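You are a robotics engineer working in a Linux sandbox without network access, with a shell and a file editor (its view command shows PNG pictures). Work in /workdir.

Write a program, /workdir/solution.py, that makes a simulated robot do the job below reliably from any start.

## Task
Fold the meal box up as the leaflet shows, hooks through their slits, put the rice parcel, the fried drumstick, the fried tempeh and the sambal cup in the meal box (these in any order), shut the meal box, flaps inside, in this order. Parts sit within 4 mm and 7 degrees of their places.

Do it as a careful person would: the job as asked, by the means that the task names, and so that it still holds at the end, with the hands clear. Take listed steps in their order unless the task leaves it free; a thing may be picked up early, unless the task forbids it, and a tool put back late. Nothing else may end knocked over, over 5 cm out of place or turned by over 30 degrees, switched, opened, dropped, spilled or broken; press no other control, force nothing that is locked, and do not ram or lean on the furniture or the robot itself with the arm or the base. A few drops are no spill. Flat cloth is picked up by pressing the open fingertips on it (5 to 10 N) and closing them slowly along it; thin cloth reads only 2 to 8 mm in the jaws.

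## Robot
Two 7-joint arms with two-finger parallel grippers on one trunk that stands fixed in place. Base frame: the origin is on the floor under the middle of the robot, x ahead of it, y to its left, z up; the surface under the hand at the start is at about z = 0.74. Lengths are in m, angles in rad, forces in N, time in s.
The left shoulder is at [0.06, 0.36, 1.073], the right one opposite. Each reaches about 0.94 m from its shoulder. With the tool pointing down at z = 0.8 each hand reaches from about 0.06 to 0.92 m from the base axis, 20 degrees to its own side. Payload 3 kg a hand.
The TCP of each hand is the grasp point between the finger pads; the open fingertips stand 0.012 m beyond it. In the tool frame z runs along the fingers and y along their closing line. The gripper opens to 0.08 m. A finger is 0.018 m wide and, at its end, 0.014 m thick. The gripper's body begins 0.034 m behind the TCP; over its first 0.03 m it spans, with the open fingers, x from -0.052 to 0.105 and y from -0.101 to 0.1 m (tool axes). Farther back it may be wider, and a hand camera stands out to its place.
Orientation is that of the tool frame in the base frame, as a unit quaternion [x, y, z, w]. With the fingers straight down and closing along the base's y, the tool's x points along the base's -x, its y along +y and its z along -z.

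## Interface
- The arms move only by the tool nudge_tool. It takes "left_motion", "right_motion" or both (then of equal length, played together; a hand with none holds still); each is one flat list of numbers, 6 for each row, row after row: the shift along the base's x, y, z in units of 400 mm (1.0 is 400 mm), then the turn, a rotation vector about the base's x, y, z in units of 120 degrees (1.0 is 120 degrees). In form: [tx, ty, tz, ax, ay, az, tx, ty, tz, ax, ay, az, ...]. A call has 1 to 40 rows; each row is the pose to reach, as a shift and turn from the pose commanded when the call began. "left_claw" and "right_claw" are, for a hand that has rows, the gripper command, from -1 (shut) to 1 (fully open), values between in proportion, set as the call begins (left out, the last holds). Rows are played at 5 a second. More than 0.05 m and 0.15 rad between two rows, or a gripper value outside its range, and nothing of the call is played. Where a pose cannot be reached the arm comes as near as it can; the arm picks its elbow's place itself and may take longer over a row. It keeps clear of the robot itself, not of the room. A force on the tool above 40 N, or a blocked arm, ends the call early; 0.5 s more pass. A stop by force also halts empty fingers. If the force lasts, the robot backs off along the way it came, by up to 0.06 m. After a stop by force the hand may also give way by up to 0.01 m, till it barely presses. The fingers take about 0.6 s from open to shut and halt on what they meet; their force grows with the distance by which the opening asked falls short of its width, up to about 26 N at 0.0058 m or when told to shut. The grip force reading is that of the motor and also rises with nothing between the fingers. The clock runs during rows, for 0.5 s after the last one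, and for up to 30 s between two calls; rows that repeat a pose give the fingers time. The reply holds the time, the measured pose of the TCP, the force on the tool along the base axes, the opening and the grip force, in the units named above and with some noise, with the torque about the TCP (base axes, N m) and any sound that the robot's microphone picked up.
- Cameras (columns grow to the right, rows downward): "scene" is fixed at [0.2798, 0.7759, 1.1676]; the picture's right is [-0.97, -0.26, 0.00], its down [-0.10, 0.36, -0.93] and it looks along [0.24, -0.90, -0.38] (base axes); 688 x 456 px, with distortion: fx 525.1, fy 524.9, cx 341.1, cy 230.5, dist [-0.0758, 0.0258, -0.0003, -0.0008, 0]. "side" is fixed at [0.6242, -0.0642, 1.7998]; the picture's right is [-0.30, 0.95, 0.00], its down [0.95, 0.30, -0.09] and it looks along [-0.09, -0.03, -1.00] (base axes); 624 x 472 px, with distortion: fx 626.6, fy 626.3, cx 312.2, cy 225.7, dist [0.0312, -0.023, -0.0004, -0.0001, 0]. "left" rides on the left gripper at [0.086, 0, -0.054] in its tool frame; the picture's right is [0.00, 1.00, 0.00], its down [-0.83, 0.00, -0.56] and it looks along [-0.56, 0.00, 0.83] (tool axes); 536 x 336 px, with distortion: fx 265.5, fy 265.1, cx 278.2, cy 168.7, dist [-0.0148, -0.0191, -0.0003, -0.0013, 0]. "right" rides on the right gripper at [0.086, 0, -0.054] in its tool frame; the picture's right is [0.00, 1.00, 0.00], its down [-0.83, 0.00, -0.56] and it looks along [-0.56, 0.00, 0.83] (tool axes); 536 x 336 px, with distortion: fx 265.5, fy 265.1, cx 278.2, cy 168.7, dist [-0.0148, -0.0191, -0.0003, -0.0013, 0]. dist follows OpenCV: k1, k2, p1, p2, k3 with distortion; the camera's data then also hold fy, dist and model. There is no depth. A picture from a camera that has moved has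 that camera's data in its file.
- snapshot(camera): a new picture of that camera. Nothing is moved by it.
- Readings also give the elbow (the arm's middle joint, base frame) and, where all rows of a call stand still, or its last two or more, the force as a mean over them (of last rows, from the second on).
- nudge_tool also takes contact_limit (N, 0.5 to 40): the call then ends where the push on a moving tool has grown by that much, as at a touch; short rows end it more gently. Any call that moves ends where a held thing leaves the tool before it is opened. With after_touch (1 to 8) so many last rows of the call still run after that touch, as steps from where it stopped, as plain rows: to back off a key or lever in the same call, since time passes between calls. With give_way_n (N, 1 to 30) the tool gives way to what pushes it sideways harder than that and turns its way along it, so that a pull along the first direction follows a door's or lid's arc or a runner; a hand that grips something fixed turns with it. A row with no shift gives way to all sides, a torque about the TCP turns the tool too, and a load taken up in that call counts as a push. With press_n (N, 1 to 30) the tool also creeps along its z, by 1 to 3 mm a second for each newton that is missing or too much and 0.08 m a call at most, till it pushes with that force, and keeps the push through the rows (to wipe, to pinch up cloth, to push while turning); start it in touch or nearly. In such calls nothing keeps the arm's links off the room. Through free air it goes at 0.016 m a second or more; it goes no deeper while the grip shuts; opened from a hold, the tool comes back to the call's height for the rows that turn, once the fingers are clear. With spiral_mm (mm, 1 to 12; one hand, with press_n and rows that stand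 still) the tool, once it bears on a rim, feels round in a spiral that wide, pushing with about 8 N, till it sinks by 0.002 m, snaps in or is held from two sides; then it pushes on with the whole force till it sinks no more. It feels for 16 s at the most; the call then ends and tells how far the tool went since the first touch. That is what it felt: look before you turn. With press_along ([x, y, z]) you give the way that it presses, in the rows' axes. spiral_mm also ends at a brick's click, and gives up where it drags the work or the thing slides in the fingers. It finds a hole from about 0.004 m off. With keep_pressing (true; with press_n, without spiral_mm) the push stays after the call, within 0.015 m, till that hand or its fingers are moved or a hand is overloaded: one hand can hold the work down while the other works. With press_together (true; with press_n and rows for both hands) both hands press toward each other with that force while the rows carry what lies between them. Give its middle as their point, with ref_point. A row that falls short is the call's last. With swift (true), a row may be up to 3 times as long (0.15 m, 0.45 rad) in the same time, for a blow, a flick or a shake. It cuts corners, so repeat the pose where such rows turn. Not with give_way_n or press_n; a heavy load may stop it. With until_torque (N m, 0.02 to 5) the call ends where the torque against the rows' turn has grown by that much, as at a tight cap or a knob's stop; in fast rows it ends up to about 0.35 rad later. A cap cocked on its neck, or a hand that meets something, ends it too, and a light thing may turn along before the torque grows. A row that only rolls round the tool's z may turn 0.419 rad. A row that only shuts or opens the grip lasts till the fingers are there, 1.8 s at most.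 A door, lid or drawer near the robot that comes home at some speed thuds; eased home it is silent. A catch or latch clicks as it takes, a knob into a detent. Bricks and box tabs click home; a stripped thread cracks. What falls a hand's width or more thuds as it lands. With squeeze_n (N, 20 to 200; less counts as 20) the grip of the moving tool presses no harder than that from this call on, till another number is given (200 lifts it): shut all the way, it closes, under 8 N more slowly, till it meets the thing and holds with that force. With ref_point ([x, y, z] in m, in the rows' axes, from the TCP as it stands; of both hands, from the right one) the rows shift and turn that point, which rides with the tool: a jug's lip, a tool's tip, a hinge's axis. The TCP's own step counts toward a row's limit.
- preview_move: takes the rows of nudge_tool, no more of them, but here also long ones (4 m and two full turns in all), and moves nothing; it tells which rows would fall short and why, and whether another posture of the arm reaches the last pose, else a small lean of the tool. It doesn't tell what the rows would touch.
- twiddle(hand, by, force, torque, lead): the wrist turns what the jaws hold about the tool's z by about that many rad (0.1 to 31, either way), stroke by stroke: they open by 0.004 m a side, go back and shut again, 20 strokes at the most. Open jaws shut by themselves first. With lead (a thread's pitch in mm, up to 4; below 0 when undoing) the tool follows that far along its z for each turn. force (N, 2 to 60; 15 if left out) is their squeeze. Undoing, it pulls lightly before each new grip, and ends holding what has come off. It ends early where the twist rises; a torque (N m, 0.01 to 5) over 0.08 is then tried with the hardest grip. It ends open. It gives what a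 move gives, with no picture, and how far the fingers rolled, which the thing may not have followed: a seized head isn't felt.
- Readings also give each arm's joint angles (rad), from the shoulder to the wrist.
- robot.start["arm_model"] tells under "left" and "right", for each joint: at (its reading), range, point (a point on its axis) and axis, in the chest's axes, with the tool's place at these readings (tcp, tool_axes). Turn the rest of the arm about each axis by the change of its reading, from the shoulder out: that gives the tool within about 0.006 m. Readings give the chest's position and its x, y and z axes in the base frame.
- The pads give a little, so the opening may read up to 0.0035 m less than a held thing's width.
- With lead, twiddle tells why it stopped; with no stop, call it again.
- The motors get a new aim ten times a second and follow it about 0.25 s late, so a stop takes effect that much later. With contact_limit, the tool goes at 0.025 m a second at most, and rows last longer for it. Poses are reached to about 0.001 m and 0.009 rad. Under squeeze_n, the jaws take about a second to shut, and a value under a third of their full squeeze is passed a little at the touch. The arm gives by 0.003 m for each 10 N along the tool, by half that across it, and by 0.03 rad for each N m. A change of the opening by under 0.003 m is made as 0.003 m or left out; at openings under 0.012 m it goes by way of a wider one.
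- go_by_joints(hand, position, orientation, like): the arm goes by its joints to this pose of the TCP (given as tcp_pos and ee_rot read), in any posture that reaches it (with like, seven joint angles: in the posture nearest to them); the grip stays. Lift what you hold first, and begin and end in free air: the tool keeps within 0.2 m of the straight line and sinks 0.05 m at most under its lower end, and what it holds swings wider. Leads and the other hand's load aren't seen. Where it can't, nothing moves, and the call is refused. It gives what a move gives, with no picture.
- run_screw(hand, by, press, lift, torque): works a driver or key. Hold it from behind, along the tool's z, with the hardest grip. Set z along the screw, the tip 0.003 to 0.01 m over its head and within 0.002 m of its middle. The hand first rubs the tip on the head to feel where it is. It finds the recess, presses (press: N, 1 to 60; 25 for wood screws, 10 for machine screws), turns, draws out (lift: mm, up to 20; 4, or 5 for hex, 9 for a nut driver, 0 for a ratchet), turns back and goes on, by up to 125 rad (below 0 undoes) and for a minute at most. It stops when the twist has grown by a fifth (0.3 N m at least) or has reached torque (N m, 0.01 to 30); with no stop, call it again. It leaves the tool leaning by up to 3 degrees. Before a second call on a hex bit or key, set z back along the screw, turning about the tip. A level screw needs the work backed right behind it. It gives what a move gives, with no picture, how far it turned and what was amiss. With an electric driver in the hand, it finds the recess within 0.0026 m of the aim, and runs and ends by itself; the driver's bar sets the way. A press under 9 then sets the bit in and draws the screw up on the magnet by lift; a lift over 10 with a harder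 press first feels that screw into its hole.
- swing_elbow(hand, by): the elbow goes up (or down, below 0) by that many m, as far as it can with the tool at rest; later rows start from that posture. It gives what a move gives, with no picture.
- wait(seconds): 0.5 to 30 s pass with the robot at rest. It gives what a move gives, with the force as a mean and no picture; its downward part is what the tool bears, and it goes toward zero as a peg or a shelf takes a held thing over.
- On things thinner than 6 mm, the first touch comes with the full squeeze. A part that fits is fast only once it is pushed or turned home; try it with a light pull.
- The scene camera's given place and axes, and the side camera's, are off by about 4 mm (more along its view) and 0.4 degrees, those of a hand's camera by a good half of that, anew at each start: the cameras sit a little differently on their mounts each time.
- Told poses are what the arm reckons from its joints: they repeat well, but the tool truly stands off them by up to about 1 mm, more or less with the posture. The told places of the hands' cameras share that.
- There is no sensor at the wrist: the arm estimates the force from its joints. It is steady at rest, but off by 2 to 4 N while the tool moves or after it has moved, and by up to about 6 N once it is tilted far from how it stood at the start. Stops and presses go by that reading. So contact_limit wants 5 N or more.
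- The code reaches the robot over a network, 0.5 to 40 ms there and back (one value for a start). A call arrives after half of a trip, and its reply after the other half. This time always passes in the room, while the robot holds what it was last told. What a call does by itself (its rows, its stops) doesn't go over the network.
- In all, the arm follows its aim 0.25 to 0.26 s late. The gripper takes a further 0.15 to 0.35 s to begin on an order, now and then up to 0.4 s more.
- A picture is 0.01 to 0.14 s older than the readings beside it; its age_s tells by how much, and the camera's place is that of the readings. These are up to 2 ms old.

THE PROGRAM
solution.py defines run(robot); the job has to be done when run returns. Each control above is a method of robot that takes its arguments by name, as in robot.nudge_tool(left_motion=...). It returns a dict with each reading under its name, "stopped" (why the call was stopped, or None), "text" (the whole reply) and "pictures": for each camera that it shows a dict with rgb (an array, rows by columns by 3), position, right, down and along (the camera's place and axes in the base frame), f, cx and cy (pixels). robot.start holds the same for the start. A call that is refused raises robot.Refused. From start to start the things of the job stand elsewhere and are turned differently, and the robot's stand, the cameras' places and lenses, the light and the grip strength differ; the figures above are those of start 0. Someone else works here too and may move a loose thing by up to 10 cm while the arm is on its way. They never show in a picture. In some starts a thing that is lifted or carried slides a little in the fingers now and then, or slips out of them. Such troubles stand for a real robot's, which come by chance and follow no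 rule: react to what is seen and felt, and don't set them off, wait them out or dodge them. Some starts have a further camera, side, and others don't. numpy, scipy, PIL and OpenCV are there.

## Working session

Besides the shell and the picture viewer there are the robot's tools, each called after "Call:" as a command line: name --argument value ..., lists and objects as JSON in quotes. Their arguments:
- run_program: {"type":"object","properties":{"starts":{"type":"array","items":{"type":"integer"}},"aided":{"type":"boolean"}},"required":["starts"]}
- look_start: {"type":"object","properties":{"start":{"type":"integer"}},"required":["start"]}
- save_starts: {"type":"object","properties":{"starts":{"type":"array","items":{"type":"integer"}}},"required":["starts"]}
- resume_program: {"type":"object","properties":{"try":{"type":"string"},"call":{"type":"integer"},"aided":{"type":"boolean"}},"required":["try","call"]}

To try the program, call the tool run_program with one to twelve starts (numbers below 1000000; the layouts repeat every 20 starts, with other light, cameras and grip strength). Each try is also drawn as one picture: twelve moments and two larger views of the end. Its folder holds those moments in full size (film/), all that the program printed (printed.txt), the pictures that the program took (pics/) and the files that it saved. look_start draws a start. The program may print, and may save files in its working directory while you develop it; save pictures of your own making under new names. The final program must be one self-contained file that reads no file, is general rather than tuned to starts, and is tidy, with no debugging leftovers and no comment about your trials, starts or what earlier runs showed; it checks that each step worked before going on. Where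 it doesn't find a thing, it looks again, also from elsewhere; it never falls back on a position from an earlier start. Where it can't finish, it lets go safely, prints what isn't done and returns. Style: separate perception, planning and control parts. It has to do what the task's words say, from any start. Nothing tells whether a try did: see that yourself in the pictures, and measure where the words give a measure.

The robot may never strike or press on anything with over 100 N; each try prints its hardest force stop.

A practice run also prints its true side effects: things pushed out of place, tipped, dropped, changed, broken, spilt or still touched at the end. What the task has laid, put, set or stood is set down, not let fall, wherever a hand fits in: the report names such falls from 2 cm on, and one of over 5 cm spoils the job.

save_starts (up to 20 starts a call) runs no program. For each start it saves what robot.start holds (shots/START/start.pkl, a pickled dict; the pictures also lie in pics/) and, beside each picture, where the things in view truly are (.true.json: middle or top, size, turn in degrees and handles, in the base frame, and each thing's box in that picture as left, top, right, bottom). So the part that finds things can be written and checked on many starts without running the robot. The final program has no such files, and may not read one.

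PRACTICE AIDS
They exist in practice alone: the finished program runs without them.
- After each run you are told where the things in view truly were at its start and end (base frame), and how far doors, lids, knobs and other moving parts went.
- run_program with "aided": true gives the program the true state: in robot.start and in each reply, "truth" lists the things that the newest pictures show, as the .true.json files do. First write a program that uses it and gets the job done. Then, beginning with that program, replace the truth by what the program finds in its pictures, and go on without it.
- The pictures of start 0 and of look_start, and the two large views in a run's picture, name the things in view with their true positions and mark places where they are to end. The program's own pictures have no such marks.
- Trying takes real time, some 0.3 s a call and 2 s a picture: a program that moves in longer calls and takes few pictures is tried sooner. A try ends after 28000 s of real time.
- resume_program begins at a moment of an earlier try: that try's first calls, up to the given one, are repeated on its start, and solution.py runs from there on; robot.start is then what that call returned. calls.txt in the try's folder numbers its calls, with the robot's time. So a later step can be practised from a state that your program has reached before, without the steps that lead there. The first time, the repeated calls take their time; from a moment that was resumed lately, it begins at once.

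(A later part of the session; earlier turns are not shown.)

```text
truly, parts that move: meal box left wall turns from 90 (shut) to 0 (open) degrees: 0 at the start, 0 to 168.2 on the way, 89.7 at the end; meal box front left hook turns from 90 (shut) to 0 (open) degrees: 0 at the start, -0.1 to 172 on the way, 89.5 at the end; meal box back left hook turns from 90 (shut) to 0 (open) degrees: 0 at the start, -0.2 to 172 on the way, 89.9 at the end; meal box front left corner tab turns from 90 (shut) to 0 (open) degrees: 0 at the start, -0.2 to 90.6 on the way, 89.6 at the end; meal box back right hook turns from 90 (shut) to 0 (open) degrees: 0 at the start, -0.2 to 172 on the way, 90 at the end; meal box back left corner tab turns from 90 (shut) to 0 (open) degrees: 0 at the start, -0.1 to 121.9 on the way, 89.6 at the end; meal box back right corner tab turns from 90 (shut) to 0 (open) degrees: 0 at the start, -0.2 to 122.2 on the way, 89.6 at the end; meal box right lid wing turns from 90 (shut) to 0 (open) degrees: 0 at the start, -0.3 to 172 on the way, 93 at the end
Setback in carrying the sambal cup: something is in its way
Setback in carrying the sambal cup: something is in its way
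Setback in carrying the sambal cup: something is in its way
Setback in carrying the sambal cup: something is in its way
The meal box is folded, filled and shut.

start 275: the program ran to its end; ended at 924 s after 546 calls; force stops 0; side effects: none; picture: runs/074_start275/film.png
truly, at the start (base frame, m): meal box middle [0.553, -0.203, 0.741], turned -106.0 degrees; rice parcel middle [0.658, -0.466, 0.76], turned 67.0 degrees; meal box inside top [0.553, -0.203, 0.741], turned -106.0 degrees; fried drumstick middle [0.722, 0.155, 0.759], turned -38.0 degrees; fried tempeh middle [0.671, 0.079, 0.753], turned -52.0 degrees; sambal cup middle [0.748, -0.497, 0.757], turned 71.0 degrees; meal box front left hook middle [0.519, -0.052, 0.741], turned to 0.0 degrees (shut 90.0, open 0.0); meal box front left corner tab middle [0.502, -0.074, 0.741], turned to 0.0 degrees (shut 90.0, open 0.0); meal box left wall middle [0.587, -0.091, 0.741], turned to 0.0 degrees (shut 90.0, open 0.0); meal box front right hook middle [0.442, -0.311, 0.741], turned to 0.0 degrees (shut 90.0, open 0.0); meal box front right corner tab middle [0.441, -0.283, 0.741], turned to 0.0 degrees (shut 90.0, open 0.0); meal box right wall middle [0.52, -0.316, 0.741], turned to 0.0 degrees (shut 90.0, open 0.0); yellow tray middle [0.714, 0.127, 0.746], turned -46.0 degrees; meal box back left hook middle [0.665, -0.095, 0.741], turned to 0.0 degrees (shut 90.0, open 0.0); meal box front wall middle [0.47, -0.179, 0.741], turned to -0.0 degrees (shut 90.0, open 0.0); meal box back right hook middle [0.588, -0.354, 0.741], turned to 0.0 degrees (shut 90.0, open 0.0)
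truly, at the end (base frame, m): meal box middle [0.539, -0.149, 0.741], turned -91.0 degrees; rice parcel middle [0.558, -0.182, 0.757], turned 82.0 degrees; meal box left lid wing middle [0.543, -0.064, 0.788], turned to 93.0 degrees (shut 90.0, open 0.0); meal box right lid wing middle [0.541, -0.234, 0.788], turned to 92.8 degrees (shut 90.0, open 0.0); meal box left wall middle [0.54, -0.061, 0.77], turned to 89.6 degrees (shut 90.0, open 0.0); meal box right wall middle [0.539, -0.238, 0.77], turned to 89.6 degrees (shut 90.0, open 0.0); meal box back left corner tab middle [0.58, -0.059, 0.768], turned to 89.6 degrees (shut 90.0, open 0.0); meal box back right corner tab middle [0.579, -0.24, 0.768], turned to 89.6 degrees (shut 90.0, open 0.0); meal box front right corner tab middle [0.498, -0.239, 0.768], turned to 89.6 degrees (shut 90.0, open 0.0); meal box front left corner tab middle [0.5, -0.058, 0.768], turned to 89.6 degrees (shut 90.0, open 0.0); meal box lid middle [0.541, -0.149, 0.798], turned to 91.5 degrees (shut 90.0, open 0.0); meal box tuck flap middle [0.483, -0.149, 0.784], turned to 84.9 degrees (shut 90.0, open 0.0); meal box back wall middle [0.598, -0.15, 0.769], turned to 88.9 degrees (shut 90.0, open 0.0); meal box front wall middle [0.48, -0.149, 0.769], turned to 88.6 degrees (shut 90.0, open 0.0); yellow tray middle [0.714, 0.127, 0.746], turned -46.0 degrees; pink tray middle [0.696, -0.479, 0.746], turned 71.0 degrees
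truly, parts that move: meal box front left hook turns from 90 (shut) to 0 (open) degrees: 0 at the start, -0.2 to 172 on the way, 89.7 at the end; meal box front left corner tab turns from 90 (shut) to 0 (open) degrees: 0 at the start, -0.1 to 90.6 on the way, 89.6 at the end; meal box left wall turns from 90 (shut) to 0 (open) degrees: 0 at the start, 0 to 167.2 on the way, 89.6 at the end; meal box front right hook turns from 90 (shut) to 0 (open) degrees: 0 at the start, -0.3 to 172 on the way, 89.9 at the end; meal box front right corner tab turns from 90 (shut) to 0 (open) degrees: 0 at the start, -0.2 to 90.6 on the way, 89.6 at the end; meal box right wall turns from 90 (shut) to 0 (open) degrees: 0 at the start, 0 to 168.1 on the way, 89.6 at the end; meal box back left hook turns from 90 (shut) to 0 (open) degrees: 0 at the start, -0.2 to 172 on the way, 89.4 at the end; meal box front wall turns from 90 (shut) to 0 (open) degrees: -0 at the start, -0 to 90.5 on the way, 88.6 at the end
Setback in carrying the sambal cup: something is in its way
The meal box is folded, filled and shut.

start 276: the program ran to its end; ended at 933 s after 547 calls; force stops 0; side effects: none; picture: runs/074_start276/film.png
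truly, at the start (base frame, m): meal box middle [0.519, -0.145, 0.741], turned 163.0 degrees; rice parcel middle [0.68, -0.445, 0.76], turned -94.0 degrees; meal box inside top [0.519, -0.145, 0.742], turned 163.0 degrees; fried drumstick middle [0.57, 0.191, 0.759], turned 127.0 degrees; fried tempeh middle [0.639, 0.251, 0.753], turned 113.0 degrees; sambal cup middle [0.585, -0.445, 0.758], turned -90.0 degrees; meal box tuck flap middle [0.449, -0.379, 0.741], turned to 0.0 degrees (shut 90.0, open 0.0); meal box lid middle [0.47, -0.311, 0.741], turned to -0.0 degrees (shut 90.0, open 0.0); meal box left lid wing middle [0.561, -0.338, 0.741], turned to -0.0 degrees (shut 90.0, open 0.0); meal box right lid wing middle [0.378, -0.284, 0.741], turned to 0.0 degrees (shut 90.0, open 0.0); meal box back wall middle [0.494, -0.229, 0.741], turned to -0.0 degrees (shut 90.0, open 0.0); pink tray middle [0.64, -0.445, 0.747], turned -90.0 degrees; meal box back left corner tab middle [0.599, -0.258, 0.741], turned to 0.0 degrees (shut 90.0, open 0.0); yellow tray middle [0.584, 0.216, 0.746], turned 119.0 degrees; meal box back left hook middle [0.627, -0.257, 0.741], turned to 0.0 degrees (shut 90.0, open 0.0); meal box back right corner tab middle [0.39, -0.196, 0.741], turned to 0.0 degrees (shut 90.0, open 0.0)
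truly, at the end (base frame, m): meal box middle [0.493, -0.081, 0.741], turned -87.0 degrees; rice parcel middle [0.514, -0.114, 0.757], turned -92.0 degrees; meal box inside top [0.493, -0.081, 0.741], turned -87.0 degrees; fried drumstick middle [0.487, -0.072, 0.756], turned 84.0 degrees; fried tempeh middle [0.52, -0.043, 0.75], turned -177.0 degrees; sambal cup middle [0.582, -0.443, 0.757], turned -92.0 degrees; meal box tuck flap middle [0.551, -0.078, 0.926], turned to 0.0 degrees (shut 90.0, open 0.0); meal box lid middle [0.551, -0.078, 0.856], turned to -0.2 degrees (shut 90.0, open 0.0); meal box left lid wing middle [0.541, 0.015, 0.855], turned to 34.5 degrees (shut 90.0, open 0.0); meal box right lid wing middle [0.549, -0.172, 0.855], turned to 34.6 degrees (shut 90.0, open 0.0); meal box back wall middle [0.551, -0.078, 0.769], turned to 90.3 degrees (shut 90.0, open 0.0); meal box front wall middle [0.435, -0.083, 0.769], turned to 90.1 degrees (shut 90.0, open 0.0); meal box left wall middle [0.489, 0.008, 0.77], turned to 89.6 degrees (shut 90.0, open 0.0); meal box right wall middle [0.497, -0.169, 0.77], turned to 89.6 degrees (shut 90.0, open 0.0); meal box back left corner tab middle [0.528, 0.011, 0.768], turned to 89.9 degrees (shut 90.0, open 0.0); meal box back right corner tab middle [0.536, -0.169, 0.768], turned to 89.9 degrees (shut 90.0, open 0.0)
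truly, parts that move: meal box tuck flap turns from 90 (shut) to 0 (open) degrees: 0 at the start, 0 to 0 on the way, 0 at the end; meal box lid turns from 90 (shut) to 0 (open) degrees: -0 at the start, -4.6 to -0 on the way, -0.2 at the end; meal box left lid wing turns from 90 (shut) to 0 (open) degrees: -0 at the start, -0.3 to 74.1 on the way, 34.5 at the end; meal box right lid wing turns from 90 (shut) to 0 (open) degrees: 0 at the start, -1.9 to 73.3 on the way, 34.6 at the end; meal box back wall turns from 90 (shut) to 0 (open) degrees: -0 at the start, -0.1 to 90.5 on the way, 90.3 at the end; meal box back left corner tab turns from 90 (shut) to 0 (open) degrees: 0 at the start, -0.2 to 124.2 on the way, 89.9 at the end; meal box back left hook turns from 90 (shut) to 0 (open) degrees: 0 at the start, -0.3 to 172 on the way, 90.7 at the end; meal box back right corner tab turns from 90 (shut) to 0 (open) degrees: 0 at the start, -0.2 to 123.8 on the way, 89.9 at the end
Setback in carrying the sambal cup: something is in its way
Setback in carrying the sambal cup: something is in its way
Setback in carrying the sambal cup: something is in its way
Setback in carrying the sambal cup: something is in its way
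Setback in carrying the sambal cup: something is in its way
Setback in carrying the sambal cup: something is in its way
Not done: put the sambal cup in the box; hook in any corner that has come loose; fold in the left wing; fold in the right wing; crease the tuck flap; bend the lid forward; shut the lid with its flaps inside

start 277: the program ran to its end; ended at 988 s after 574 calls; force stops 0; side effects: none; picture: runs/074_start277/film.png
truly, at the start (base frame, m): meal box middle [0.619, -0.055, 0.741], turned -1.0 degrees; rice parcel middle [0.709, -0.362, 0.76], turned -121.0 degrees; meal box inside top [0.619, -0.055, 0.741], turned -1.0 degrees; fried drumstick middle [0.664, 0.415, 0.759], turned -153.0 degrees; fried tempeh middle [0.617, 0.494, 0.753], turned -167.0 degrees; sambal cup middle [0.625, -0.319, 0.757], turned -117.0 degrees; meal box front wall middle [0.618, -0.142, 0.741], turned to -0.0 degrees (shut 90.0, open 0.0); meal box front left corner tab middle [0.509, -0.138, 0.741], turned to 0.0 degrees (shut 90.0, open 0.0); meal box left lid wing middle [0.527, 0.12, 0.741], turned to 0.0 degrees (shut 90.0, open 0.0); meal box tuck flap middle [0.624, 0.189, 0.741], turned to 0.0 degrees (shut 90.0, open 0.0); meal box front left hook middle [0.483, -0.128, 0.741], turned to 0.0 degrees (shut 90.0, open 0.0); meal box lid middle [0.623, 0.118, 0.741], turned to -0.0 degrees (shut 90.0, open 0.0); meal box left wall middle [0.502, -0.053, 0.741], turned to 0.0 degrees (shut 90.0, open 0.0); meal box front right corner tab middle [0.726, -0.142, 0.741], turned to 0.0 degrees (shut 90.0, open 0.0); meal box back left corner tab middle [0.512, 0.033, 0.741], turned to 0.0 degrees (shut 90.0, open 0.0); meal box back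 left hook middle [0.486, 0.024, 0.741], turned to 0.0 degrees (shut 90.0, open 0.0)
truly, at the end (base frame, m): meal box middle [0.539, 0.005, 0.741], turned -92.0 degrees; rice parcel middle [0.558, -0.028, 0.757], turned -97.0 degrees; meal box inside top [0.539, 0.005, 0.741], turned -92.0 degrees; fried drumstick middle [0.534, 0.016, 0.756], turned 78.0 degrees; fried tempeh middle [0.569, 0.041, 0.75], turned 179.0 degrees; sambal cup middle [0.623, -0.322, 0.757], turned -117.0 degrees; meal box tuck flap middle [0.597, 0.004, 0.926], turned to -0.0 degrees (shut 90.0, open 0.0); meal box lid middle [0.597, 0.004, 0.856], turned to -0.3 degrees (shut 90.0, open 0.0); meal box left lid wing middle [0.594, 0.098, 0.855], turned to 34.9 degrees (shut 90.0, open 0.0); meal box right lid wing middle [0.589, -0.09, 0.855], turned to 35.4 degrees (shut 90.0, open 0.0); meal box back wall middle [0.597, 0.004, 0.769], turned to 90.3 degrees (shut 90.0, open 0.0); meal box front wall middle [0.481, 0.007, 0.769], turned to 89.6 degrees (shut 90.0, open 0.0); meal box left wall middle [0.542, 0.094, 0.77], turned to 89.6 degrees (shut 90.0, open 0.0); meal box right wall middle [0.537, -0.083, 0.77], turned to 89.7 degrees (shut 90.0, open 0.0); meal box back left corner tab middle [0.581, 0.095, 0.768], turned to 89.9 degrees (shut 90.0, open 0.0); meal box back right corner tab middle [0.576, -0.086, 0.768], turned to 89.9 degrees (shut 90.0, open 0.0)
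truly, parts that move: meal box front wall turns from 90 (shut) to 0 (open) degrees: -0 at the start, -0 to 90.5 on the way, 89.6 at the end; meal box front left corner tab turns from 90 (shut) to 0 (open) degrees: 0 at the start, -0.2 to 90.7 on the way, 90 at the end; meal box left lid wing turns from 90 (shut) to 0 (open) degrees: 0 at the start, -4.2 to 74.5 on the way, 34.9 at the end; meal box tuck flap turns from 90 (shut) to 0 (open) degrees: 0 at the start, 0 to 0 on the way, -0 at the end; meal box front left hook turns from 90 (shut) to 0 (open) degrees: 0 at the start, -0.2 to 172 on the way, 89.7 at the end; meal box lid turns from 90 (shut) to 0 (open) degrees: -0 at the start, -3.3 to -0 on the way, -0.3 at the end; meal box left wall turns from 90 (shut) to 0 (open) degrees: 0 at the start, 0 to 167.7 on the way, 89.6 at the end; meal box front right corner tab turns from 90 (shut) to 0 (open) degrees: 0 at the start, -0.2 to 90.7 on the way, 90 at the end
Setback in carrying the sambal cup: something is in its way
Setback in carrying the sambal cup: something is in its way
Setback in carrying the sambal cup: something is in its way
Setback in carrying the sambal cup: something is in its way
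Setback in carrying the sambal cup: something is in its way
Setback in carrying the sambal cup: something is in its way
Not done: put the sambal cup in the box; hook in any corner that has come loose; fold in the left wing; fold in the right wing; crease the tuck flap; bend the lid forward; shut the lid with its flaps inside

start 278: the program ran to its end; ended at 1145 s after 703 calls; force stops 1, the hardest at 40 N; side effects: none; picture: runs/074_start278/film.png
truly, at the start (base frame, m): meal box middle [0.575, 0.042, 0.741], turned -175.0 degrees; rice parcel middle [0.651, -0.338, 0.76], turned -12.0 degrees; meal box inside top [0.575, 0.042, 0.741], turned -175.0 degrees; fried drumstick middle [0.789, 0.307, 0.759], turned -7.0 degrees; fried tempeh middle [0.785, 0.215, 0.753], turned -21.0 degrees; sambal cup middle [0.637, -0.432, 0.757], turned -8.0 degrees; meal box front left corner tab middle [0.676, 0.137, 0.741], turned to 0.0 degrees (shut 90.0, open 0.0); meal box front wall middle [0.568, 0.128, 0.741], turned to -0.0 degrees (shut 90.0, open 0.0); meal box front left hook middle [0.703, 0.13, 0.741], turned to 0.0 degrees (shut 90.0, open 0.0); yellow tray middle [0.797, 0.279, 0.746], turned -15.0 degrees; meal box tuck flap middle [0.597, -0.201, 0.741], turned to 0.0 degrees (shut 90.0, open 0.0); meal box left wall middle [0.692, 0.052, 0.741], turned to 0.0 degrees (shut 90.0, open 0.0); meal box front right corner tab middle [0.459, 0.117, 0.741], turned to 0.0 degrees (shut 90.0, open 0.0); meal box lid middle [0.591, -0.131, 0.741], turned to -0.0 degrees (shut 90.0, open 0.0); pink tray middle [0.645, -0.378, 0.746], turned -8.0 degrees; meal box right lid wing middle [0.495, -0.139, 0.741], turned to 0.0 degrees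 (shut 90.0, open 0.0)
truly, at the end (base frame, m): meal box middle [0.511, 0.052, 0.741], turned -92.0 degrees; rice parcel middle [0.53, 0.019, 0.757], turned -97.0 degrees; meal box left lid wing middle [0.516, 0.137, 0.789], turned to 92.9 degrees (shut 90.0, open 0.0); meal box right lid wing middle [0.511, -0.033, 0.789], turned to 92.9 degrees (shut 90.0, open 0.0); meal box left wall middle [0.513, 0.14, 0.77], turned to 89.7 degrees (shut 90.0, open 0.0); meal box right wall middle [0.509, -0.036, 0.77], turned to 89.7 degrees (shut 90.0, open 0.0); meal box back left corner tab middle [0.554, 0.141, 0.768], turned to 89.5 degrees (shut 90.0, open 0.0); meal box back right corner tab middle [0.549, -0.039, 0.768], turned to 89.5 degrees (shut 90.0, open 0.0); meal box front left corner tab middle [0.473, 0.143, 0.768], turned to 89.5 degrees (shut 90.0, open 0.0); meal box front right corner tab middle [0.468, -0.037, 0.768], turned to 89.4 degrees (shut 90.0, open 0.0); meal box back right hook middle [0.527, -0.034, 0.76], turned to 89.5 degrees (shut 90.0, open 0.0); meal box lid middle [0.513, 0.052, 0.798], turned to 91.0 degrees (shut 90.0, open 0.0); meal box tuck flap middle [0.455, 0.053, 0.785], turned to 85.2 degrees (shut 90.0, open 0.0); meal box back wall middle [0.57, 0.05, 0.769], turned to 88.7 degrees (shut 90.0, open 0.0); meal box front wall middle [0.452, 0.054, 0.769], turned to 88.6 degrees (shut 90.0, open 0.0); yellow tray middle [0.797, 0.279, 0.746], turned -15.0 degrees
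truly, parts that move: meal box front left corner tab turns from 90 (shut) to 0 (open) degrees: 0 at the start, -0.2 to 90.7 on the way, 89.5 at the end; meal box front wall turns from 90 (shut) to 0 (open) degrees: -0 at the start, -0 to 90.5 on the way, 88.6 at the end; meal box front left hook turns from 90 (shut) to 0 (open) degrees: 0 at the start, -0.2 to 172 on the way, 89.2 at the end; meal box tuck flap turns from 90 (shut) to 0 (open) degrees: 0 at the start, 0 to 117.2 on the way, 85.2 at the end; meal box left wall turns from 90 (shut) to 0 (open) degrees: 0 at the start, 0 to 168.6 on the way, 89.7 at the end; meal box front right corner tab turns from 90 (shut) to 0 (open) degrees: 0 at the start, -0.2 to 90.7 on the way, 89.4 at the end; meal box lid turns from 90 (shut) to 0 (open) degrees: -0 at the start, -2.4 to 91 on the way, 91 at the end; meal box right lid wing turns from 90 (shut) to 0 (open) degrees: 0 at the start, 0 to 172 on the way, 92.9 at the end
Setback in carrying the sambal cup: something is in its way
Setback in trying to put the sambal cup in the box: the fingers have missed the sambal cup
Setback in carrying the sambal cup: something is in its way
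Setback in carrying the sambal cup: the box has moved
Setback in trying to put the sambal cup in the box: a move was stopped in row 5 (right hand): the force on the tool passed its limit at 40 N (the readings are from after the stop); the commanded pose is now the measured one
The sambal cup lies on its side in the box, where there is no room to stand it up.
The meal box is folded, filled and shut.

start 279: the program ran to its end; ended at 903 s after 532 calls; force stops 0; side effects: none; picture: runs/074_start279/film.png
truly, at the start (base frame, m): meal box middle [0.587, 0.01, 0.741], turned -104.0 degrees; rice parcel middle [0.615, -0.447, 0.76], turned -138.0 degrees; meal box inside top [0.587, 0.01, 0.741], turned -104.0 degrees; fried drumstick middle [0.546, 0.283, 0.759], turned 61.0 degrees; fried tempeh middle [0.63, 0.246, 0.753], turned 47.0 degrees; sambal cup middle [0.547, -0.381, 0.757], turned -134.0 degrees; yellow tray middle [0.575, 0.281, 0.746], turned 53.0 degrees; meal box front left hook middle [0.546, 0.16, 0.741], turned to 0.0 degrees (shut 90.0, open 0.0); meal box left wall middle [0.615, 0.124, 0.741], turned to 0.0 degrees (shut 90.0, open 0.0); meal box front left corner tab middle [0.53, 0.136, 0.741], turned to 0.0 degrees (shut 90.0, open 0.0); meal box back left hook middle [0.694, 0.123, 0.741], turned to 0.0 degrees (shut 90.0, open 0.0); meal box front right hook middle [0.48, -0.103, 0.741], turned to 0.0 degrees (shut 90.0, open 0.0); meal box back left corner tab middle [0.696, 0.095, 0.741], turned to 0.0 degrees (shut 90.0, open 0.0); meal box front right corner tab middle [0.478, -0.075, 0.741], turned to 0.0 degrees (shut 90.0, open 0.0); meal box right wall middle [0.559, -0.104, 0.741], turned to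 0.0 degrees (shut 90.0, open 0.0); meal box back right hook middle [0.628, -0.14, 0.741], turned to 0.0 degrees (shut 90.0, open 0.0)
truly, at the end (base frame, m): meal box middle [0.507, -0.014, 0.741], turned -91.0 degrees; meal box left lid wing middle [0.509, 0.071, 0.789], turned to 92.4 degrees (shut 90.0, open 0.0); meal box right lid wing middle [0.507, -0.1, 0.789], turned to 92.7 degrees (shut 90.0, open 0.0); meal box left wall middle [0.508, 0.074, 0.77], turned to 89.7 degrees (shut 90.0, open 0.0); meal box right wall middle [0.506, -0.103, 0.77], turned to 89.6 degrees (shut 90.0, open 0.0); meal box front left corner tab middle [0.468, 0.076, 0.768], turned to 89.6 degrees (shut 90.0, open 0.0); meal box back left corner tab middle [0.548, 0.075, 0.768], turned to 89.7 degrees (shut 90.0, open 0.0); meal box back right corner tab middle [0.546, -0.105, 0.768], turned to 89.7 degrees (shut 90.0, open 0.0); meal box front right corner tab middle [0.466, -0.104, 0.768], turned to 89.6 degrees (shut 90.0, open 0.0); meal box back left hook middle [0.526, 0.071, 0.759], turned to 90.5 degrees (shut 90.0, open 0.0); meal box lid middle [0.508, -0.014, 0.799], turned to 89.5 degrees (shut 90.0, open 0.0); meal box tuck flap middle [0.45, -0.014, 0.786], turned to 89.0 degrees (shut 90.0, open 0.0); meal box back wall middle [0.565, -0.015, 0.769], turned to 89.8 degrees (shut 90.0, open 0.0); meal box front wall middle [0.449, -0.014, 0.769], turned to 89.6 degrees (shut 90.0, open 0.0); yellow tray middle [0.575, 0.281, 0.746], turned 53.0 degrees; pink tray middle [0.587, -0.419, 0.746], turned -134.0 degrees
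truly, parts that move: meal box front left hook turns from 90 (shut) to 0 (open) degrees: 0 at the start, -0.2 to 172 on the way, 90.4 at the end; meal box left wall turns from 90 (shut) to 0 (open) degrees: 0 at the start, 0 to 166.9 on the way, 89.7 at the end; meal box front left corner tab turns from 90 (shut) to 0 (open) degrees: 0 at the start, -0.2 to 90.6 on the way, 89.6 at the end; meal box back left hook turns from 90 (shut) to 0 (open) degrees: 0 at the start, -0.2 to 172 on the way, 90.5 at the end; meal box front right hook turns from 90 (shut) to 0 (open) degrees: 0 at the start, -0.2 to 172 on the way, 90.1 at the end; meal box back left corner tab turns from 90 (shut) to 0 (open) degrees: 0 at the start, -0.2 to 122.3 on the way, 89.7 at the end; meal box front right corner tab turns from 90 (shut) to 0 (open) degrees: 0 at the start, -0.2 to 90.6 on the way, 89.6 at the end; meal box right wall turns from 90 (shut) to 0 (open) degrees: 0 at the start, 0 to 167.8 on the way, 89.6 at the end
The meal box is folded, filled and shut.

start 283: the program ran to its end; ended at 933 s after 557 calls; force stops 0; side effects: none; picture: runs/074_start283/film.png
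truly, at the start (base frame, m): meal box middle [0.523, 0.017, 0.741], turned 129.0 degrees; rice parcel middle [0.605, -0.369, 0.76], turned 109.0 degrees; meal box inside top [0.523, 0.017, 0.741], turned 129.0 degrees; fried drumstick middle [0.521, 0.34, 0.759], turned 165.0 degrees; fried tempeh middle [0.538, 0.431, 0.753], turned 151.0 degrees; sambal cup middle [0.692, -0.333, 0.757], turned 113.0 degrees; yellow tray middle [0.517, 0.369, 0.746], turned 157.0 degrees; meal box back left hook middle [0.548, -0.136, 0.741], turned to 0.0 degrees (shut 90.0, open 0.0); pink tray middle [0.642, -0.354, 0.746], turned 113.0 degrees; meal box front right hook middle [0.497, 0.17, 0.741], turned to 0.0 degrees (shut 90.0, open 0.0); meal box front right corner tab middle [0.521, 0.156, 0.741], turned to 0.0 degrees (shut 90.0, open 0.0); meal box left lid wing middle [0.448, -0.166, 0.741], turned to 0.0 degrees (shut 90.0, open 0.0); meal box back left corner tab middle [0.525, -0.121, 0.741], turned to 0.0 degrees (shut 90.0, open 0.0); meal box left wall middle [0.596, -0.074, 0.741], turned to 0.0 degrees (shut 90.0, open 0.0); meal box right wall middle [0.449, 0.109, 0.741], turned to 0.0 degrees (shut 90.0, open 0.0); meal box front wall middle [0.59, 0.072, 0.741], turned to -0.0 degrees (shut 90.0, open 0.0)
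truly, at the end (base frame, m): meal box middle [0.443, 0.001, 0.741], turned -90.0 degrees; rice parcel middle [0.464, -0.033, 0.757], turned 86.0 degrees; meal box inside top [0.443, 0.001, 0.741], turned -90.0 degrees; fried drumstick middle [0.438, 0.01, 0.756], turned 85.0 degrees; fried tempeh middle [0.476, 0.038, 0.75], turned -180.0 degrees; sambal cup middle [0.424, -0.149, 0.753], turned -77.0 degrees; meal box tuck flap middle [0.503, 0.001, 0.926], turned to -0.0 degrees (shut 90.0, open 0.0); meal box lid middle [0.502, 0.001, 0.856], turned to -0.8 degrees (shut 90.0, open 0.0); meal box right lid wing middle [0.496, -0.093, 0.855], turned to 36.2 degrees (shut 90.0, open 0.0); meal box left lid wing middle [0.496, 0.095, 0.855], turned to 35.0 degrees (shut 90.0, open 0.0); meal box back wall middle [0.501, 0.001, 0.769], turned to 90.3 degrees (shut 90.0, open 0.0); meal box front wall middle [0.385, 0.001, 0.769], turned to 90.1 degrees (shut 90.0, open 0.0); meal box right wall middle [0.443, -0.088, 0.77], turned to 89.7 degrees (shut 90.0, open 0.0); meal box left wall middle [0.444, 0.089, 0.77], turned to 89.6 degrees (shut 90.0, open 0.0); meal box back right corner tab middle [0.483, -0.089, 0.768], turned to 89.8 degrees (shut 90.0, open 0.0); meal box back left corner tab middle [0.483, 0.091, 0.768], turned to 89.9 degrees (shut 90.0, open 0.0)
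truly, parts that move: meal box back left hook turns from 90 (shut) to 0 (open) degrees: 0 at the start, -0.2 to 172 on the way, 90 at the end; meal box front right hook turns from 90 (shut) to 0 (open) degrees: 0 at the start, -0.3 to 172 on the way, 90.3 at the end; meal box front right corner tab turns from 90 (shut) to 0 (open) degrees: 0 at the start, -0.2 to 90.7 on the way, 89.9 at the end; meal box left lid wing turns from 90 (shut) to 0 (open) degrees: 0 at the start, 0 to 75.5 on the way, 35 at the end; meal box back left corner tab turns from 90 (shut) to 0 (open) degrees: 0 at the start, -0.2 to 123.8 on the way, 89.9 at the end; meal box left wall turns from 90 (shut) to 0 (open) degrees: 0 at the start, 0 to 167.7 on the way, 89.6 at the end; meal box right wall turns from 90 (shut) to 0 (open) degrees: 0 at the start, 0 to 168.3 on the way, 89.7 at the end; meal box front wall turns from 90 (shut) to 0 (open) degrees: -0 at the start, -0 to 90.5 on the way, 90.1 at the end
Setback in carrying the sambal cup: something is in its way
Setback in carrying the sambal cup: something is in its way
Setback in carrying the sambal cup: something is in its way
Setback in carrying the sambal cup: something is in its way
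Setback in carrying the sambal cup: something is in its way
Setback in carrying the sambal cup: a move was stopped in row 8 (right hand): the held thing left the tool; the commanded pose is now the measured one
Not done: put the sambal cup in the box; hook in any corner that has come loose; fold in the left wing; fold in the right wing; crease the tuck flap; bend the lid forward; shut the lid with its flaps inside

start 284: the program ran to its end; ended at 877 s after 513 calls; force stops 0; side effects: none; picture: runs/074_start284/film.png
truly, at the start (base frame, m): meal box middle [0.52, 0.014, 0.741], turned -58.0 degrees; rice parcel middle [0.53, -0.273, 0.76], turned -97.0 degrees; meal box inside top [0.52, 0.014, 0.741], turned -58.0 degrees; fried drumstick middle [0.525, 0.302, 0.759], turned -111.0 degrees; fried tempeh middle [0.437, 0.327, 0.753], turned -125.0 degrees; sambal cup middle [0.435, -0.268, 0.757], turned -93.0 degrees; meal box back left hook middle [0.512, 0.169, 0.741], turned to 0.0 degrees (shut 90.0, open 0.0); meal box back left corner tab middle [0.534, 0.152, 0.741], turned to 0.0 degrees (shut 90.0, open 0.0); meal box left lid wing middle [0.615, 0.187, 0.741], turned to 0.0 degrees (shut 90.0, open 0.0); meal box left wall middle [0.457, 0.113, 0.741], turned to 0.0 degrees (shut 90.0, open 0.0); yellow tray middle [0.496, 0.3, 0.746], turned -119.0 degrees; meal box front right hook middle [0.528, -0.141, 0.741], turned to 0.0 degrees (shut 90.0, open 0.0); meal box front right corner tab middle [0.506, -0.124, 0.741], turned to 0.0 degrees (shut 90.0, open 0.0); meal box back wall middle [0.594, 0.061, 0.741], turned to -0.0 degrees (shut 90.0, open 0.0); meal box lid middle [0.666, 0.107, 0.741], turned to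 -0.0 degrees (shut 90.0, open 0.0); meal box right wall middle [0.583, -0.085, 0.741], turned to 0.0 degrees (shut 90.0, open 0.0)
truly, at the end (base frame, m): meal box middle [0.451, 0.0, 0.741], turned -89.0 degrees; fried drumstick middle [0.458, 0.049, 0.756], turned 74.0 degrees; meal box left lid wing middle [0.452, 0.085, 0.789], turned to 92.8 degrees (shut 90.0, open 0.0); meal box right lid wing middle [0.455, -0.086, 0.789], turned to 92.6 degrees (shut 90.0, open 0.0); meal box left wall middle [0.45, 0.088, 0.77], turned to 89.6 degrees (shut 90.0, open 0.0); meal box right wall middle [0.453, -0.089, 0.77], turned to 89.7 degrees (shut 90.0, open 0.0); meal box back left corner tab middle [0.49, 0.091, 0.768], turned to 89.7 degrees (shut 90.0, open 0.0); meal box back right corner tab middle [0.493, -0.09, 0.768], turned to 89.7 degrees (shut 90.0, open 0.0); meal box front right corner tab middle [0.413, -0.091, 0.768], turned to 89.6 degrees (shut 90.0, open 0.0); meal box front left corner tab middle [0.41, 0.089, 0.768], turned to 89.6 degrees (shut 90.0, open 0.0); meal box back left hook middle [0.469, 0.085, 0.759], turned to 90.0 degrees (shut 90.0, open 0.0); meal box lid middle [0.453, 0.0, 0.799], turned to 90.6 degrees (shut 90.0, open 0.0); pink tray middle [0.49, -0.271, 0.746], turned -93.0 degrees; meal box tuck flap middle [0.395, -0.001, 0.786], turned to 86.5 degrees (shut 90.0, open 0.0); meal box back wall middle [0.51, 0.001, 0.769], turned to 88.9 degrees (shut 90.0, open 0.0); yellow tray middle [0.496, 0.3, 0.746], turned -119.0 degrees
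truly, parts that move: meal box back left hook turns from 90 (shut) to 0 (open) degrees: 0 at the start, -0.2 to 172 on the way, 90 at the end; meal box back left corner tab turns from 90 (shut) to 0 (open) degrees: 0 at the start, -0.2 to 126 on the way, 89.7 at the end; meal box left lid wing turns from 90 (shut) to 0 (open) degrees: 0 at the start, -0.5 to 172 on the way, 92.8 at the end; meal box left wall turns from 90 (shut) to 0 (open) degrees: 0 at the start, 0 to 168.6 on the way, 89.6 at the end; meal box front right hook turns from 90 (shut) to 0 (open) degrees: 0 at the start, -0.1 to 172 on the way, 89.7 at the end; meal box front right corner tab turns from 90 (shut) to 0 (open) degrees: 0 at the start, -0.1 to 90.7 on the way, 89.6 at the end; meal box back wall turns from 90 (shut) to 0 (open) degrees: -0 at the start, -0 to 90.5 on the way, 88.9 at the end; meal box lid turns from 90 (shut) to 0 (open) degrees: -0 at the start, -1.7 to 90.6 on the way, 90.6 at the end
The meal box is folded, filled and shut.

start 290: the program ran to its end; ended at 896 s after 540 calls; force stops 0; side effects: none; picture: runs/074_start290/film.png
truly, at the start (base frame, m): meal box middle [0.686, -0.259, 0.741], turned 54.0 degrees; rice parcel middle [0.685, -0.539, 0.76], turned 24.0 degrees; meal box inside top [0.686, -0.259, 0.741], turned 54.0 degrees; fried drumstick middle [0.627, 0.257, 0.759], turned 18.0 degrees; fried tempeh middle [0.663, 0.172, 0.753], turned 4.0 degrees; sambal cup middle [0.73, -0.623, 0.757], turned 28.0 degrees; meal box tuck flap middle [0.489, -0.116, 0.741], turned to 0.0 degrees (shut 90.0, open 0.0); meal box right lid wing middle [0.603, -0.08, 0.741], turned to 0.0 degrees (shut 90.0, open 0.0); meal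 box lid middle [0.546, -0.157, 0.741], turned to -0.0 degrees (shut 90.0, open 0.0); yellow tray middle [0.646, 0.235, 0.746], turned 10.0 degrees; meal box back right corner tab middle [0.681, -0.121, 0.741], turned to 0.0 degrees (shut 90.0, open 0.0); meal box back right hook middle [0.704, -0.105, 0.741], turned to 0.0 degrees (shut 90.0, open 0.0); meal box left lid wing middle [0.49, -0.235, 0.741], turned to 0.0 degrees (shut 90.0, open 0.0); meal box back wall middle [0.616, -0.208, 0.741], turned to -0.0 degrees (shut 90.0, open 0.0); meal box right wall middle [0.755, -0.165, 0.741], turned to 0.0 degrees (shut 90.0, open 0.0); meal box back left corner tab middle [0.553, -0.297, 0.741], turned to 0.0 degrees (shut 90.0, open 0.0)
truly, at the end (base frame, m): meal box middle [0.553, -0.072, 0.741], turned -88.0 degrees; meal box right lid wing middle [0.558, -0.158, 0.789], turned to 92.4 degrees (shut 90.0, open 0.0); meal box left lid wing middle [0.552, 0.013, 0.789], turned to 93.0 degrees (shut 90.0, open 0.0); meal box right wall middle [0.556, -0.161, 0.77], turned to 89.6 degrees (shut 90.0, open 0.0); meal box left wall middle [0.55, 0.016, 0.77], turned to 89.6 degrees (shut 90.0, open 0.0); meal box back right corner tab middle [0.596, -0.161, 0.768], turned to 89.7 degrees (shut 90.0, open 0.0); meal box front right corner tab middle [0.516, -0.164, 0.768], turned to 89.6 degrees (shut 90.0, open 0.0); meal box back left corner tab middle [0.59, 0.019, 0.768], turned to 89.6 degrees (shut 90.0, open 0.0); meal box front left corner tab middle [0.51, 0.016, 0.768], turned to 89.6 degrees (shut 90.0, open 0.0); meal box back left hook middle [0.568, 0.014, 0.759], turned to 90.0 degrees (shut 90.0, open 0.0); meal box lid middle [0.555, -0.072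, 0.799], turned to 90.4 degrees (shut 90.0, open 0.0); meal box tuck flap middle [0.497, -0.074, 0.786], turned to 86.2 degrees (shut 90.0, open 0.0); meal box back wall middle [0.612, -0.07, 0.769], turned to 89.1 degrees (shut 90.0, open 0.0); meal box front wall middle [0.494, -0.074, 0.769], turned to 88.6 degrees (shut 90.0, open 0.0); yellow tray middle [0.646, 0.235, 0.746], turned 10.0 degrees; pink tray middle [0.704, -0.574, 0.746], turned 28.0 degrees
truly, parts that move: meal box tuck flap turns from 90 (shut) to 0 (open) degrees: 0 at the start, -0.6 to 108.5 on the way, 86.2 at the end; meal box right lid wing turns from 90 (shut) to 0 (open) degrees: 0 at the start, -0.4 to 172 on the way, 92.4 at the end; meal box lid turns from 90 (shut) to 0 (open) degrees: -0 at the start, -1.8 to 90.4 on the way, 90.4 at the end; meal box back right corner tab turns from 90 (shut) to 0 (open) degrees: 0 at the start, -0.1 to 123.3 on the way, 89.7 at the end; meal box back right hook turns from 90 (shut) to 0 (open) degrees: 0 at the start, -0.2 to 172 on the way, 89.9 at the end; meal box left lid wing turns from 90 (shut) to 0 (open) degrees: 0 at the start, -1.1 to 172 on the way, 93 at the end; meal box back wall turns from 90 (shut) to 0 (open) degrees: -0 at the start, -0.1 to 90.5 on the way, 89.1 at the end; meal box right wall turns from 90 (shut) to 0 (open) degrees: 0 at the start, 0 to 168.2 on the way, 89.6 at the end
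Setback in carrying the sambal cup: something is in its way
Setback in carrying the sambal cup: a move was stopped in row 13 (right hand): the held thing left the tool; the commanded pose is now the measured one
The meal box is folded, filled and shut.

start 291: the program ran to its end; ended at 861 s after 487 calls; force stops 0; side effects: none; picture: runs/074_start291/film.png
truly, at the start (base frame, m): meal box middle [0.545, -0.189, 0.741], turned -41.0 degrees; rice parcel middle [0.455, -0.44, 0.76], turned 71.0 degrees; meal box inside top [0.545, -0.189, 0.741], turned -41.0 degrees; fried drumstick middle [0.539, 0.202, 0.759], turned -50.0 degrees; fried tempeh middle [0.473, 0.138, 0.753], turned -64.0 degrees; sambal cup middle [0.547, -0.464, 0.757], turned 75.0 degrees; pink tray middle [0.494, -0.45, 0.746], turned 75.0 degrees; yellow tray middle [0.526, 0.176, 0.746], turned -58.0 degrees; meal box back left hook middle [0.494, -0.042, 0.741], turned to 0.0 degrees (shut 90.0, open 0.0); meal box left lid wing middle [0.587, 0.004, 0.741], turned to 0.0 degrees (shut 90.0, open 0.0); meal box back left corner tab middle [0.52, -0.053, 0.741], turned to 0.0 degrees (shut 90.0, open 0.0); meal box front right corner tab middle [0.57, -0.325, 0.741], turned to 0.0 degrees (shut 90.0, open 0.0); meal box front right hook middle [0.596, -0.335, 0.741], turned to 0.0 degrees (shut 90.0, open 0.0); meal box left wall middle [0.457, -0.111, 0.741], turned to 0.0 degrees (shut 90.0, open 0.0); meal box front wall middle [0.488, -0.254, 0.741], turned to -0.0 degrees (shut 90.0, open 0.0); meal box lid middle [0.659, -0.059, 0.741], turned to -0.0 degrees (shut 90.0, open 0.0)
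truly, at the end (base frame, m): meal box middle [0.454, -0.133, 0.741], turned -90.0 degrees; meal box right lid wing middle [0.456, -0.218, 0.789], turned to 92.9 degrees (shut 90.0, open 0.0); meal box left lid wing middle [0.455, -0.048, 0.789], turned to 92.8 degrees (shut 90.0, open 0.0); meal box right wall middle [0.454, -0.221, 0.77], turned to 89.6 degrees (shut 90.0, open 0.0); meal box left wall middle [0.453, -0.044, 0.77], turned to 89.7 degrees (shut 90.0, open 0.0); meal box back right corner tab middle [0.494, -0.223, 0.768], turned to 89.5 degrees (shut 90.0, open 0.0); meal box front right corner tab middle [0.414, -0.223, 0.768], turned to 89.6 degrees (shut 90.0, open 0.0); meal box back left corner tab middle [0.493, -0.043, 0.768], turned to 89.7 degrees (shut 90.0, open 0.0); meal box front left corner tab middle [0.414, -0.043, 0.768], turned to 89.6 degrees (shut 90.0, open 0.0); meal box lid middle [0.455, -0.133, 0.799], turned to 90.3 degrees (shut 90.0, open 0.0); meal box back wall middle [0.512, -0.133, 0.769], turned to 89.2 degrees (shut 90.0, open 0.0); meal box front wall middle [0.395, -0.133, 0.769], turned to 89.6 degrees (shut 90.0, open 0.0); pink tray middle [0.494, -0.45, 0.746], turned 76.0 degrees; yellow tray middle [0.526, 0.176, 0.746], turned -58.0 degrees
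truly, parts that move: meal box back left hook turns from 90 (shut) to 0 (open) degrees: 0 at the start, -0.1 to 172 on the way, 90.4 at the end; meal box left lid wing turns from 90 (shut) to 0 (open) degrees: 0 at the start, -0.8 to 172 on the way, 92.8 at the end; meal box back left corner tab turns from 90 (shut) to 0 (open) degrees: 0 at the start, -0.2 to 124.7 on the way, 89.7 at the end; meal box front right corner tab turns from 90 (shut) to 0 (open) degrees: 0 at the start, -0.2 to 90.6 on the way, 89.6 at the end; meal box front right hook turns from 90 (shut) to 0 (open) degrees: 0 at the start, -0.5 to 172 on the way, 89.2 at the end; meal box left wall turns from 90 (shut) to 0 (open) degrees: 0 at the start, 0 to 168.3 on the way, 89.7 at the end; meal box front wall turns from 90 (shut) to 0 (open) degrees: -0 at the start, -0 to 90.5 on the way, 89.6 at the end; meal box lid turns from 90 (shut) to 0 (open) degrees: -0 at the start, -1.8 to 90.3 on the way, 90.3 at the end
The meal box is folded, filled and shut.
```

```bash
cd /workdir; sed -n '/== 17/,/== 20/p' runs/074_start276/log.txt | grep -vE "^  food|^LOOK|^grasp" | cut -c1-210; echo; sed -n '/== 17/,/== 20/p' runs/069_start236/log.txt | grep -E "^spot|^shove |stock" | cut -c1-210; diff dev_069/plan.py dev/plan.py; diff dev_069/geo.py dev/geo.py
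```

```text
== 17 put the rice parcel in the box 475.8
spot [29.  4. 26.] 0 held err[-0.1 -3.3 -0.5] -0
down -0.3 gap 52.0 508.3 r[ 0.1  0.4 -0.3] F[ 2.  0. -0.] | [1. 2. 1.] 1 t0 
  stock parcel [28.  9.] -178 err[-0.  -1.5 -1. ] 2 t0;
shove 0 None
shove 90 [array([ 27.9, -42.5]), array([ 27.9, -36.5]), array([ 27.9, -28.5])]
shoved 520.5 r[ 0.3  0.1 -0.5] F[2. 1. 1.] | [1. 1. 1.] 0 t0 
  stock parcel [31. 15.] 174 err[ 0.2 -1.9 -1. ] 1 t0;
== 18 put the fried tempeh in the box 525.1
spot [-37.   3.  26.] 0 held err[ 0.1 -1.   2.8] 0
down 0.9 gap 31.5 559.5 l[-0.1  0.8  0.9] F[ 1. -0.  3.] | [-1.  0.  1.] 0 t0 
  stock parcel [31. 15.] 174 err[-1.2 -2.1 -1. ] 0 t0; tempeh [-37.   4.] -180 err[-1.6  0.  -1. ] 0 t0;
shove 0 None
shove 90 [array([ 31.1, -36.7]), array([ 31.1, -30.7]), array([ 31.1, -25.7])]
shoved 572.1 l[-0.4  0.2  0.2] F[ 1. -0.  1.] | [1. 1. 1.] 0 t0 
  stock parcel [31. 17.] 174 err[-0.9 -2.6 -1. ] 1 t0; tempeh [-37.   4.] 180 err[-1.1  0.1 -1. ] -1 t0;
shove 0 None
shove 90 [array([-36.9, -35.7]), array([-36.9, -29.7]), array([-36.9,  -5.7])]
shoved 584.7 l[-0.4  0.1  0.3] F[1. 0. 1.] | [1. 1. 1.] 0 t0 
  stock parcel [31. 17.] 175 err[-0.9 -2.6 -1. ] 2 t0; tempeh [-37.  29.] 179 err[-1.5  0.5 -1. ] -0 t0;
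== 19 put the fried drumstick in the box 589.6
spot [-15. -23.  26.] -9 held err[-0.2 -1.3  0.2] -0
   !! stopped in row 14 (left hand): the force on the tool changed by as much as was asked; the commanded pose now lies on the row's line, as far along as t
down 6.8 gap 39.0 627.4 l[0. 0. 0.] F[ 1.  0. -0.] | [-1.  0.  1.] 0 t0 
  stock parcel [34. 18.] 178 err[-1.2 -1.5 -1. ] 3 t0; tempeh [-37.  30.] 179 err[-1.5  1.1 -1. ] -2 t0; mstick [-8. -4.] -9 err[-0.3  0.8 -1. ] 0 t0;
shove 0 None
shove 90 None
shove 0 None
shove 90 None
shove 180 None
== 20 put the sambal cup in the box 633.2

spot [29.  4. 26.] 0 held err[ 1.2 -3.2 -0.1] 1
  stock parcel [29.  8.] 0 err[ 0.5 -2.4  2. ] 0 t0;
shove 0 [array([-16.5,   4. ]), array([-10.5,   4. ]), array([8.5, 4. ])]
  stock parcel [48.  8.] 0 err[-0.7 -4.7  2. ] -2 t0;
shove 90 [array([ 48. , -43.5]), array([ 48. , -37.5]), array([ 48. , -28.5])]
  stock parcel [48. 17.] 0 err[-1.7 -1.9  2. ] 0 t0;
spot [-21.   4.  26.] 0 held err[-1.5  1.6 -0.4] -0
  stock parcel [48. 15.] 179 err[-0.3 -1.4 -1. ] 0 t0; tempeh [-18.   2.] -180 err[-0.1  0.5 -1. ] 0 t0;
shove 0 None
shove 90 [array([ 48.2, -36.6]), array([ 48.2, -30.6]), array([ 48.2, -25.6])]
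  stock parcel [48. 19.] 180 err[-1.5 -1.1 -1. ] 4 t0; tempeh [-18.   2.] -180 err[-0.1  0.4 -1. ] 0 t0;
shove 0 [array([-53.3,   2. ]), array([-47.3,   2. ]), array([-29.3,   2. ])]
  stock parcel [49. 19.] 179 err[-1.1 -0.4 -1. ] 4 t0; tempeh [2. 2.] -180 err[ 0.  1. -1.] 0 t0;
shove 90 [array([  2. , -37.6]), array([  2. , -31.6]), array([ 2. , -5.6])]
  stock parcel [49. 18.] 176 err[-0.9 -1.1 -1. ] 0 t0; tempeh [ 2. 30.] -178 err[ 0.1  1.5 -1. ] 2 t0;
spot [-35. -21.  26.] 0 held err[-0.5 -2.1 -0.1] -0
  stock parcel [49. 19.] 178 err[ 0. -1. -1.] 3 t0; tempeh [ 2. 30.] -179 err[ 0.4  1.  -1. ] 1 t0; mstick [-33.   0.] -0 err[-0.1 -1.  -1. ] -1 t0;
shove 0 None
shove 90 None
shove 0 None
shove 90 None
shove 180 [array([  6.4, -19.8]), array([  0.4, -19.8]), array([-20.6, -19.8])]
  stock parcel [50. 19.] 177 err[ 0.1 -0.5 -1. ] 2 t0; tempeh [ 2. 30.] -180 err[ 0.5  1.  -1. ] 0 t0; mstick [-50.   4.] -15 err[ 0.  -1.4 -1. ] 0 t0;
13c13
< GRIPS = {RICE: -4, TEMPEH: 0, DRUMSTICK: -20, CUP: 0}
---
> GRIPS = {RICE: -4, TEMPEH: 0, DRUMSTICK: -20, CUP: 0, TOPPLED_CUP: -8}
231a232,236
> 
> 
> def righting_pose(hand, grip, pitch):
>     """In the base frame: the hand at a grip, with its camera raised by pitch and its wrist away from the box."""
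>     return Pose(grip.p + (0, 0, 5), hand_axes(bearing(hand, grip.p) - 100 * hand, -pitch))
171c171,172
<                                         for radius, z in ((14, 0), (21.5, 24), (21.5, 26))]))
---
>                                         for radius, z in ((15, 0), (21.5, 23), (21.5, 26))]))
> TOPPLED_CUP = Food(CUP.name, RED, 360, Pose((0, 13, 14.5), turn("x", 75)).apply(*CUP.parts))
```

```bash
cd /workdir; sed -n '/^def food_grip/,/^def righting_pose/p;' dev/plan.py | head -150; grep -n "SPOTS\|SHOVES" dev/*.py | grep -v "^dev/x" | head; sed -n '/^class Food/,$p' dev/geo.py
```

```text
def food_grip(food):
    """The hand in the food's frame, with the fingertips high enough to clear a tray's rim."""
    return Pose((0, GRIPS[food], 11 + TIP), hand_axes(-90))


def plan_grip(hand, food, pose):
    """Of the ways to grip a food that lies at pose, the easiest on the wrist; skewed where none is in its range."""
    grips = [pose @ flat_pose(0, 0, 0, yaw) @ food_grip(food) for yaw in range(0, 360, food.period)]
    grip = min(grips, key=lambda each: abs(wrist_turn(hand, each) - 30 * hand))
    wrist = wrist_turn(hand, grip)
    return Pose(grip.p, turn("z", np.clip(wrist, -155, 155) - wrist) @ grip.R)


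def righting_pose(hand, grip, pitch):
dev/dbg.py:81:    P.packed.update({f:mk(R['packed'][f.name]) for f in SPOTS if f.name in R['packed']})
dev/job.py:496:        for food in SPOTS:
dev/job.py:512:        for each, azimuth in SHOVES:
dev/plan.py:14:SPOTS = {RICE: (29, 4), TEMPEH: (-21, 4), DRUMSTICK: (-35, -23), CUP: (10, -33)}
dev/plan.py:15:SHOVES = (RICE, 0), (RICE, 90), (TEMPEH, 0), (TEMPEH, 90), (DRUMSTICK, 180)
dev/plan.py:260:        jaw, usual = self.food.width / 2 + 2.5, vec(*SPOTS[self.food], 0)
class Food:
    """A food as convex parts. Its frame lies under its middle, with y along it; a turn by period leaves it alike."""

    def __init__(self, name, colour, period, *parts):
        self.name, self.colour, self.period, self.parts = name, colour, period, parts
        self.width, self.length, self.height = np.ptp(np.vstack(parts), axis=0)


# A colour is a range of hues and the least saturation.
YELLOW, PINK, RED, FRIED, WHITE = ((45, 75), 0.35), ((300, 355), 0.23), ((-9, 15), 0.35), ((12, 41), 0.35), None
RICE = Food("rice parcel", WHITE, 180, lump(0, 16, (27.5, 36.5, 14.5), 3.3))
DRUMSTICK = Food("fried drumstick", FRIED, 360, lump(-21, 15, (21, 31, 14.5)), lump(25, 9, (10.5, 26, 9), 2.5))
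TEMPEH = Food("fried tempeh", FRIED, 180, lump(0, 9, (17, 25, 9), 10))
CUP = Food("sambal cup", RED, 15, vec(*[(radius * cos(a), radius * sin(a), z) for a in range(0, 360, 15)
                                        for radius, z in ((15, 0), (21.5, 23), (21.5, 26))]))
TOPPLED_CUP = Food(CUP.name, RED, 360, Pose((0, 13, 14.5), turn("x", 75)).apply(*CUP.parts))
```

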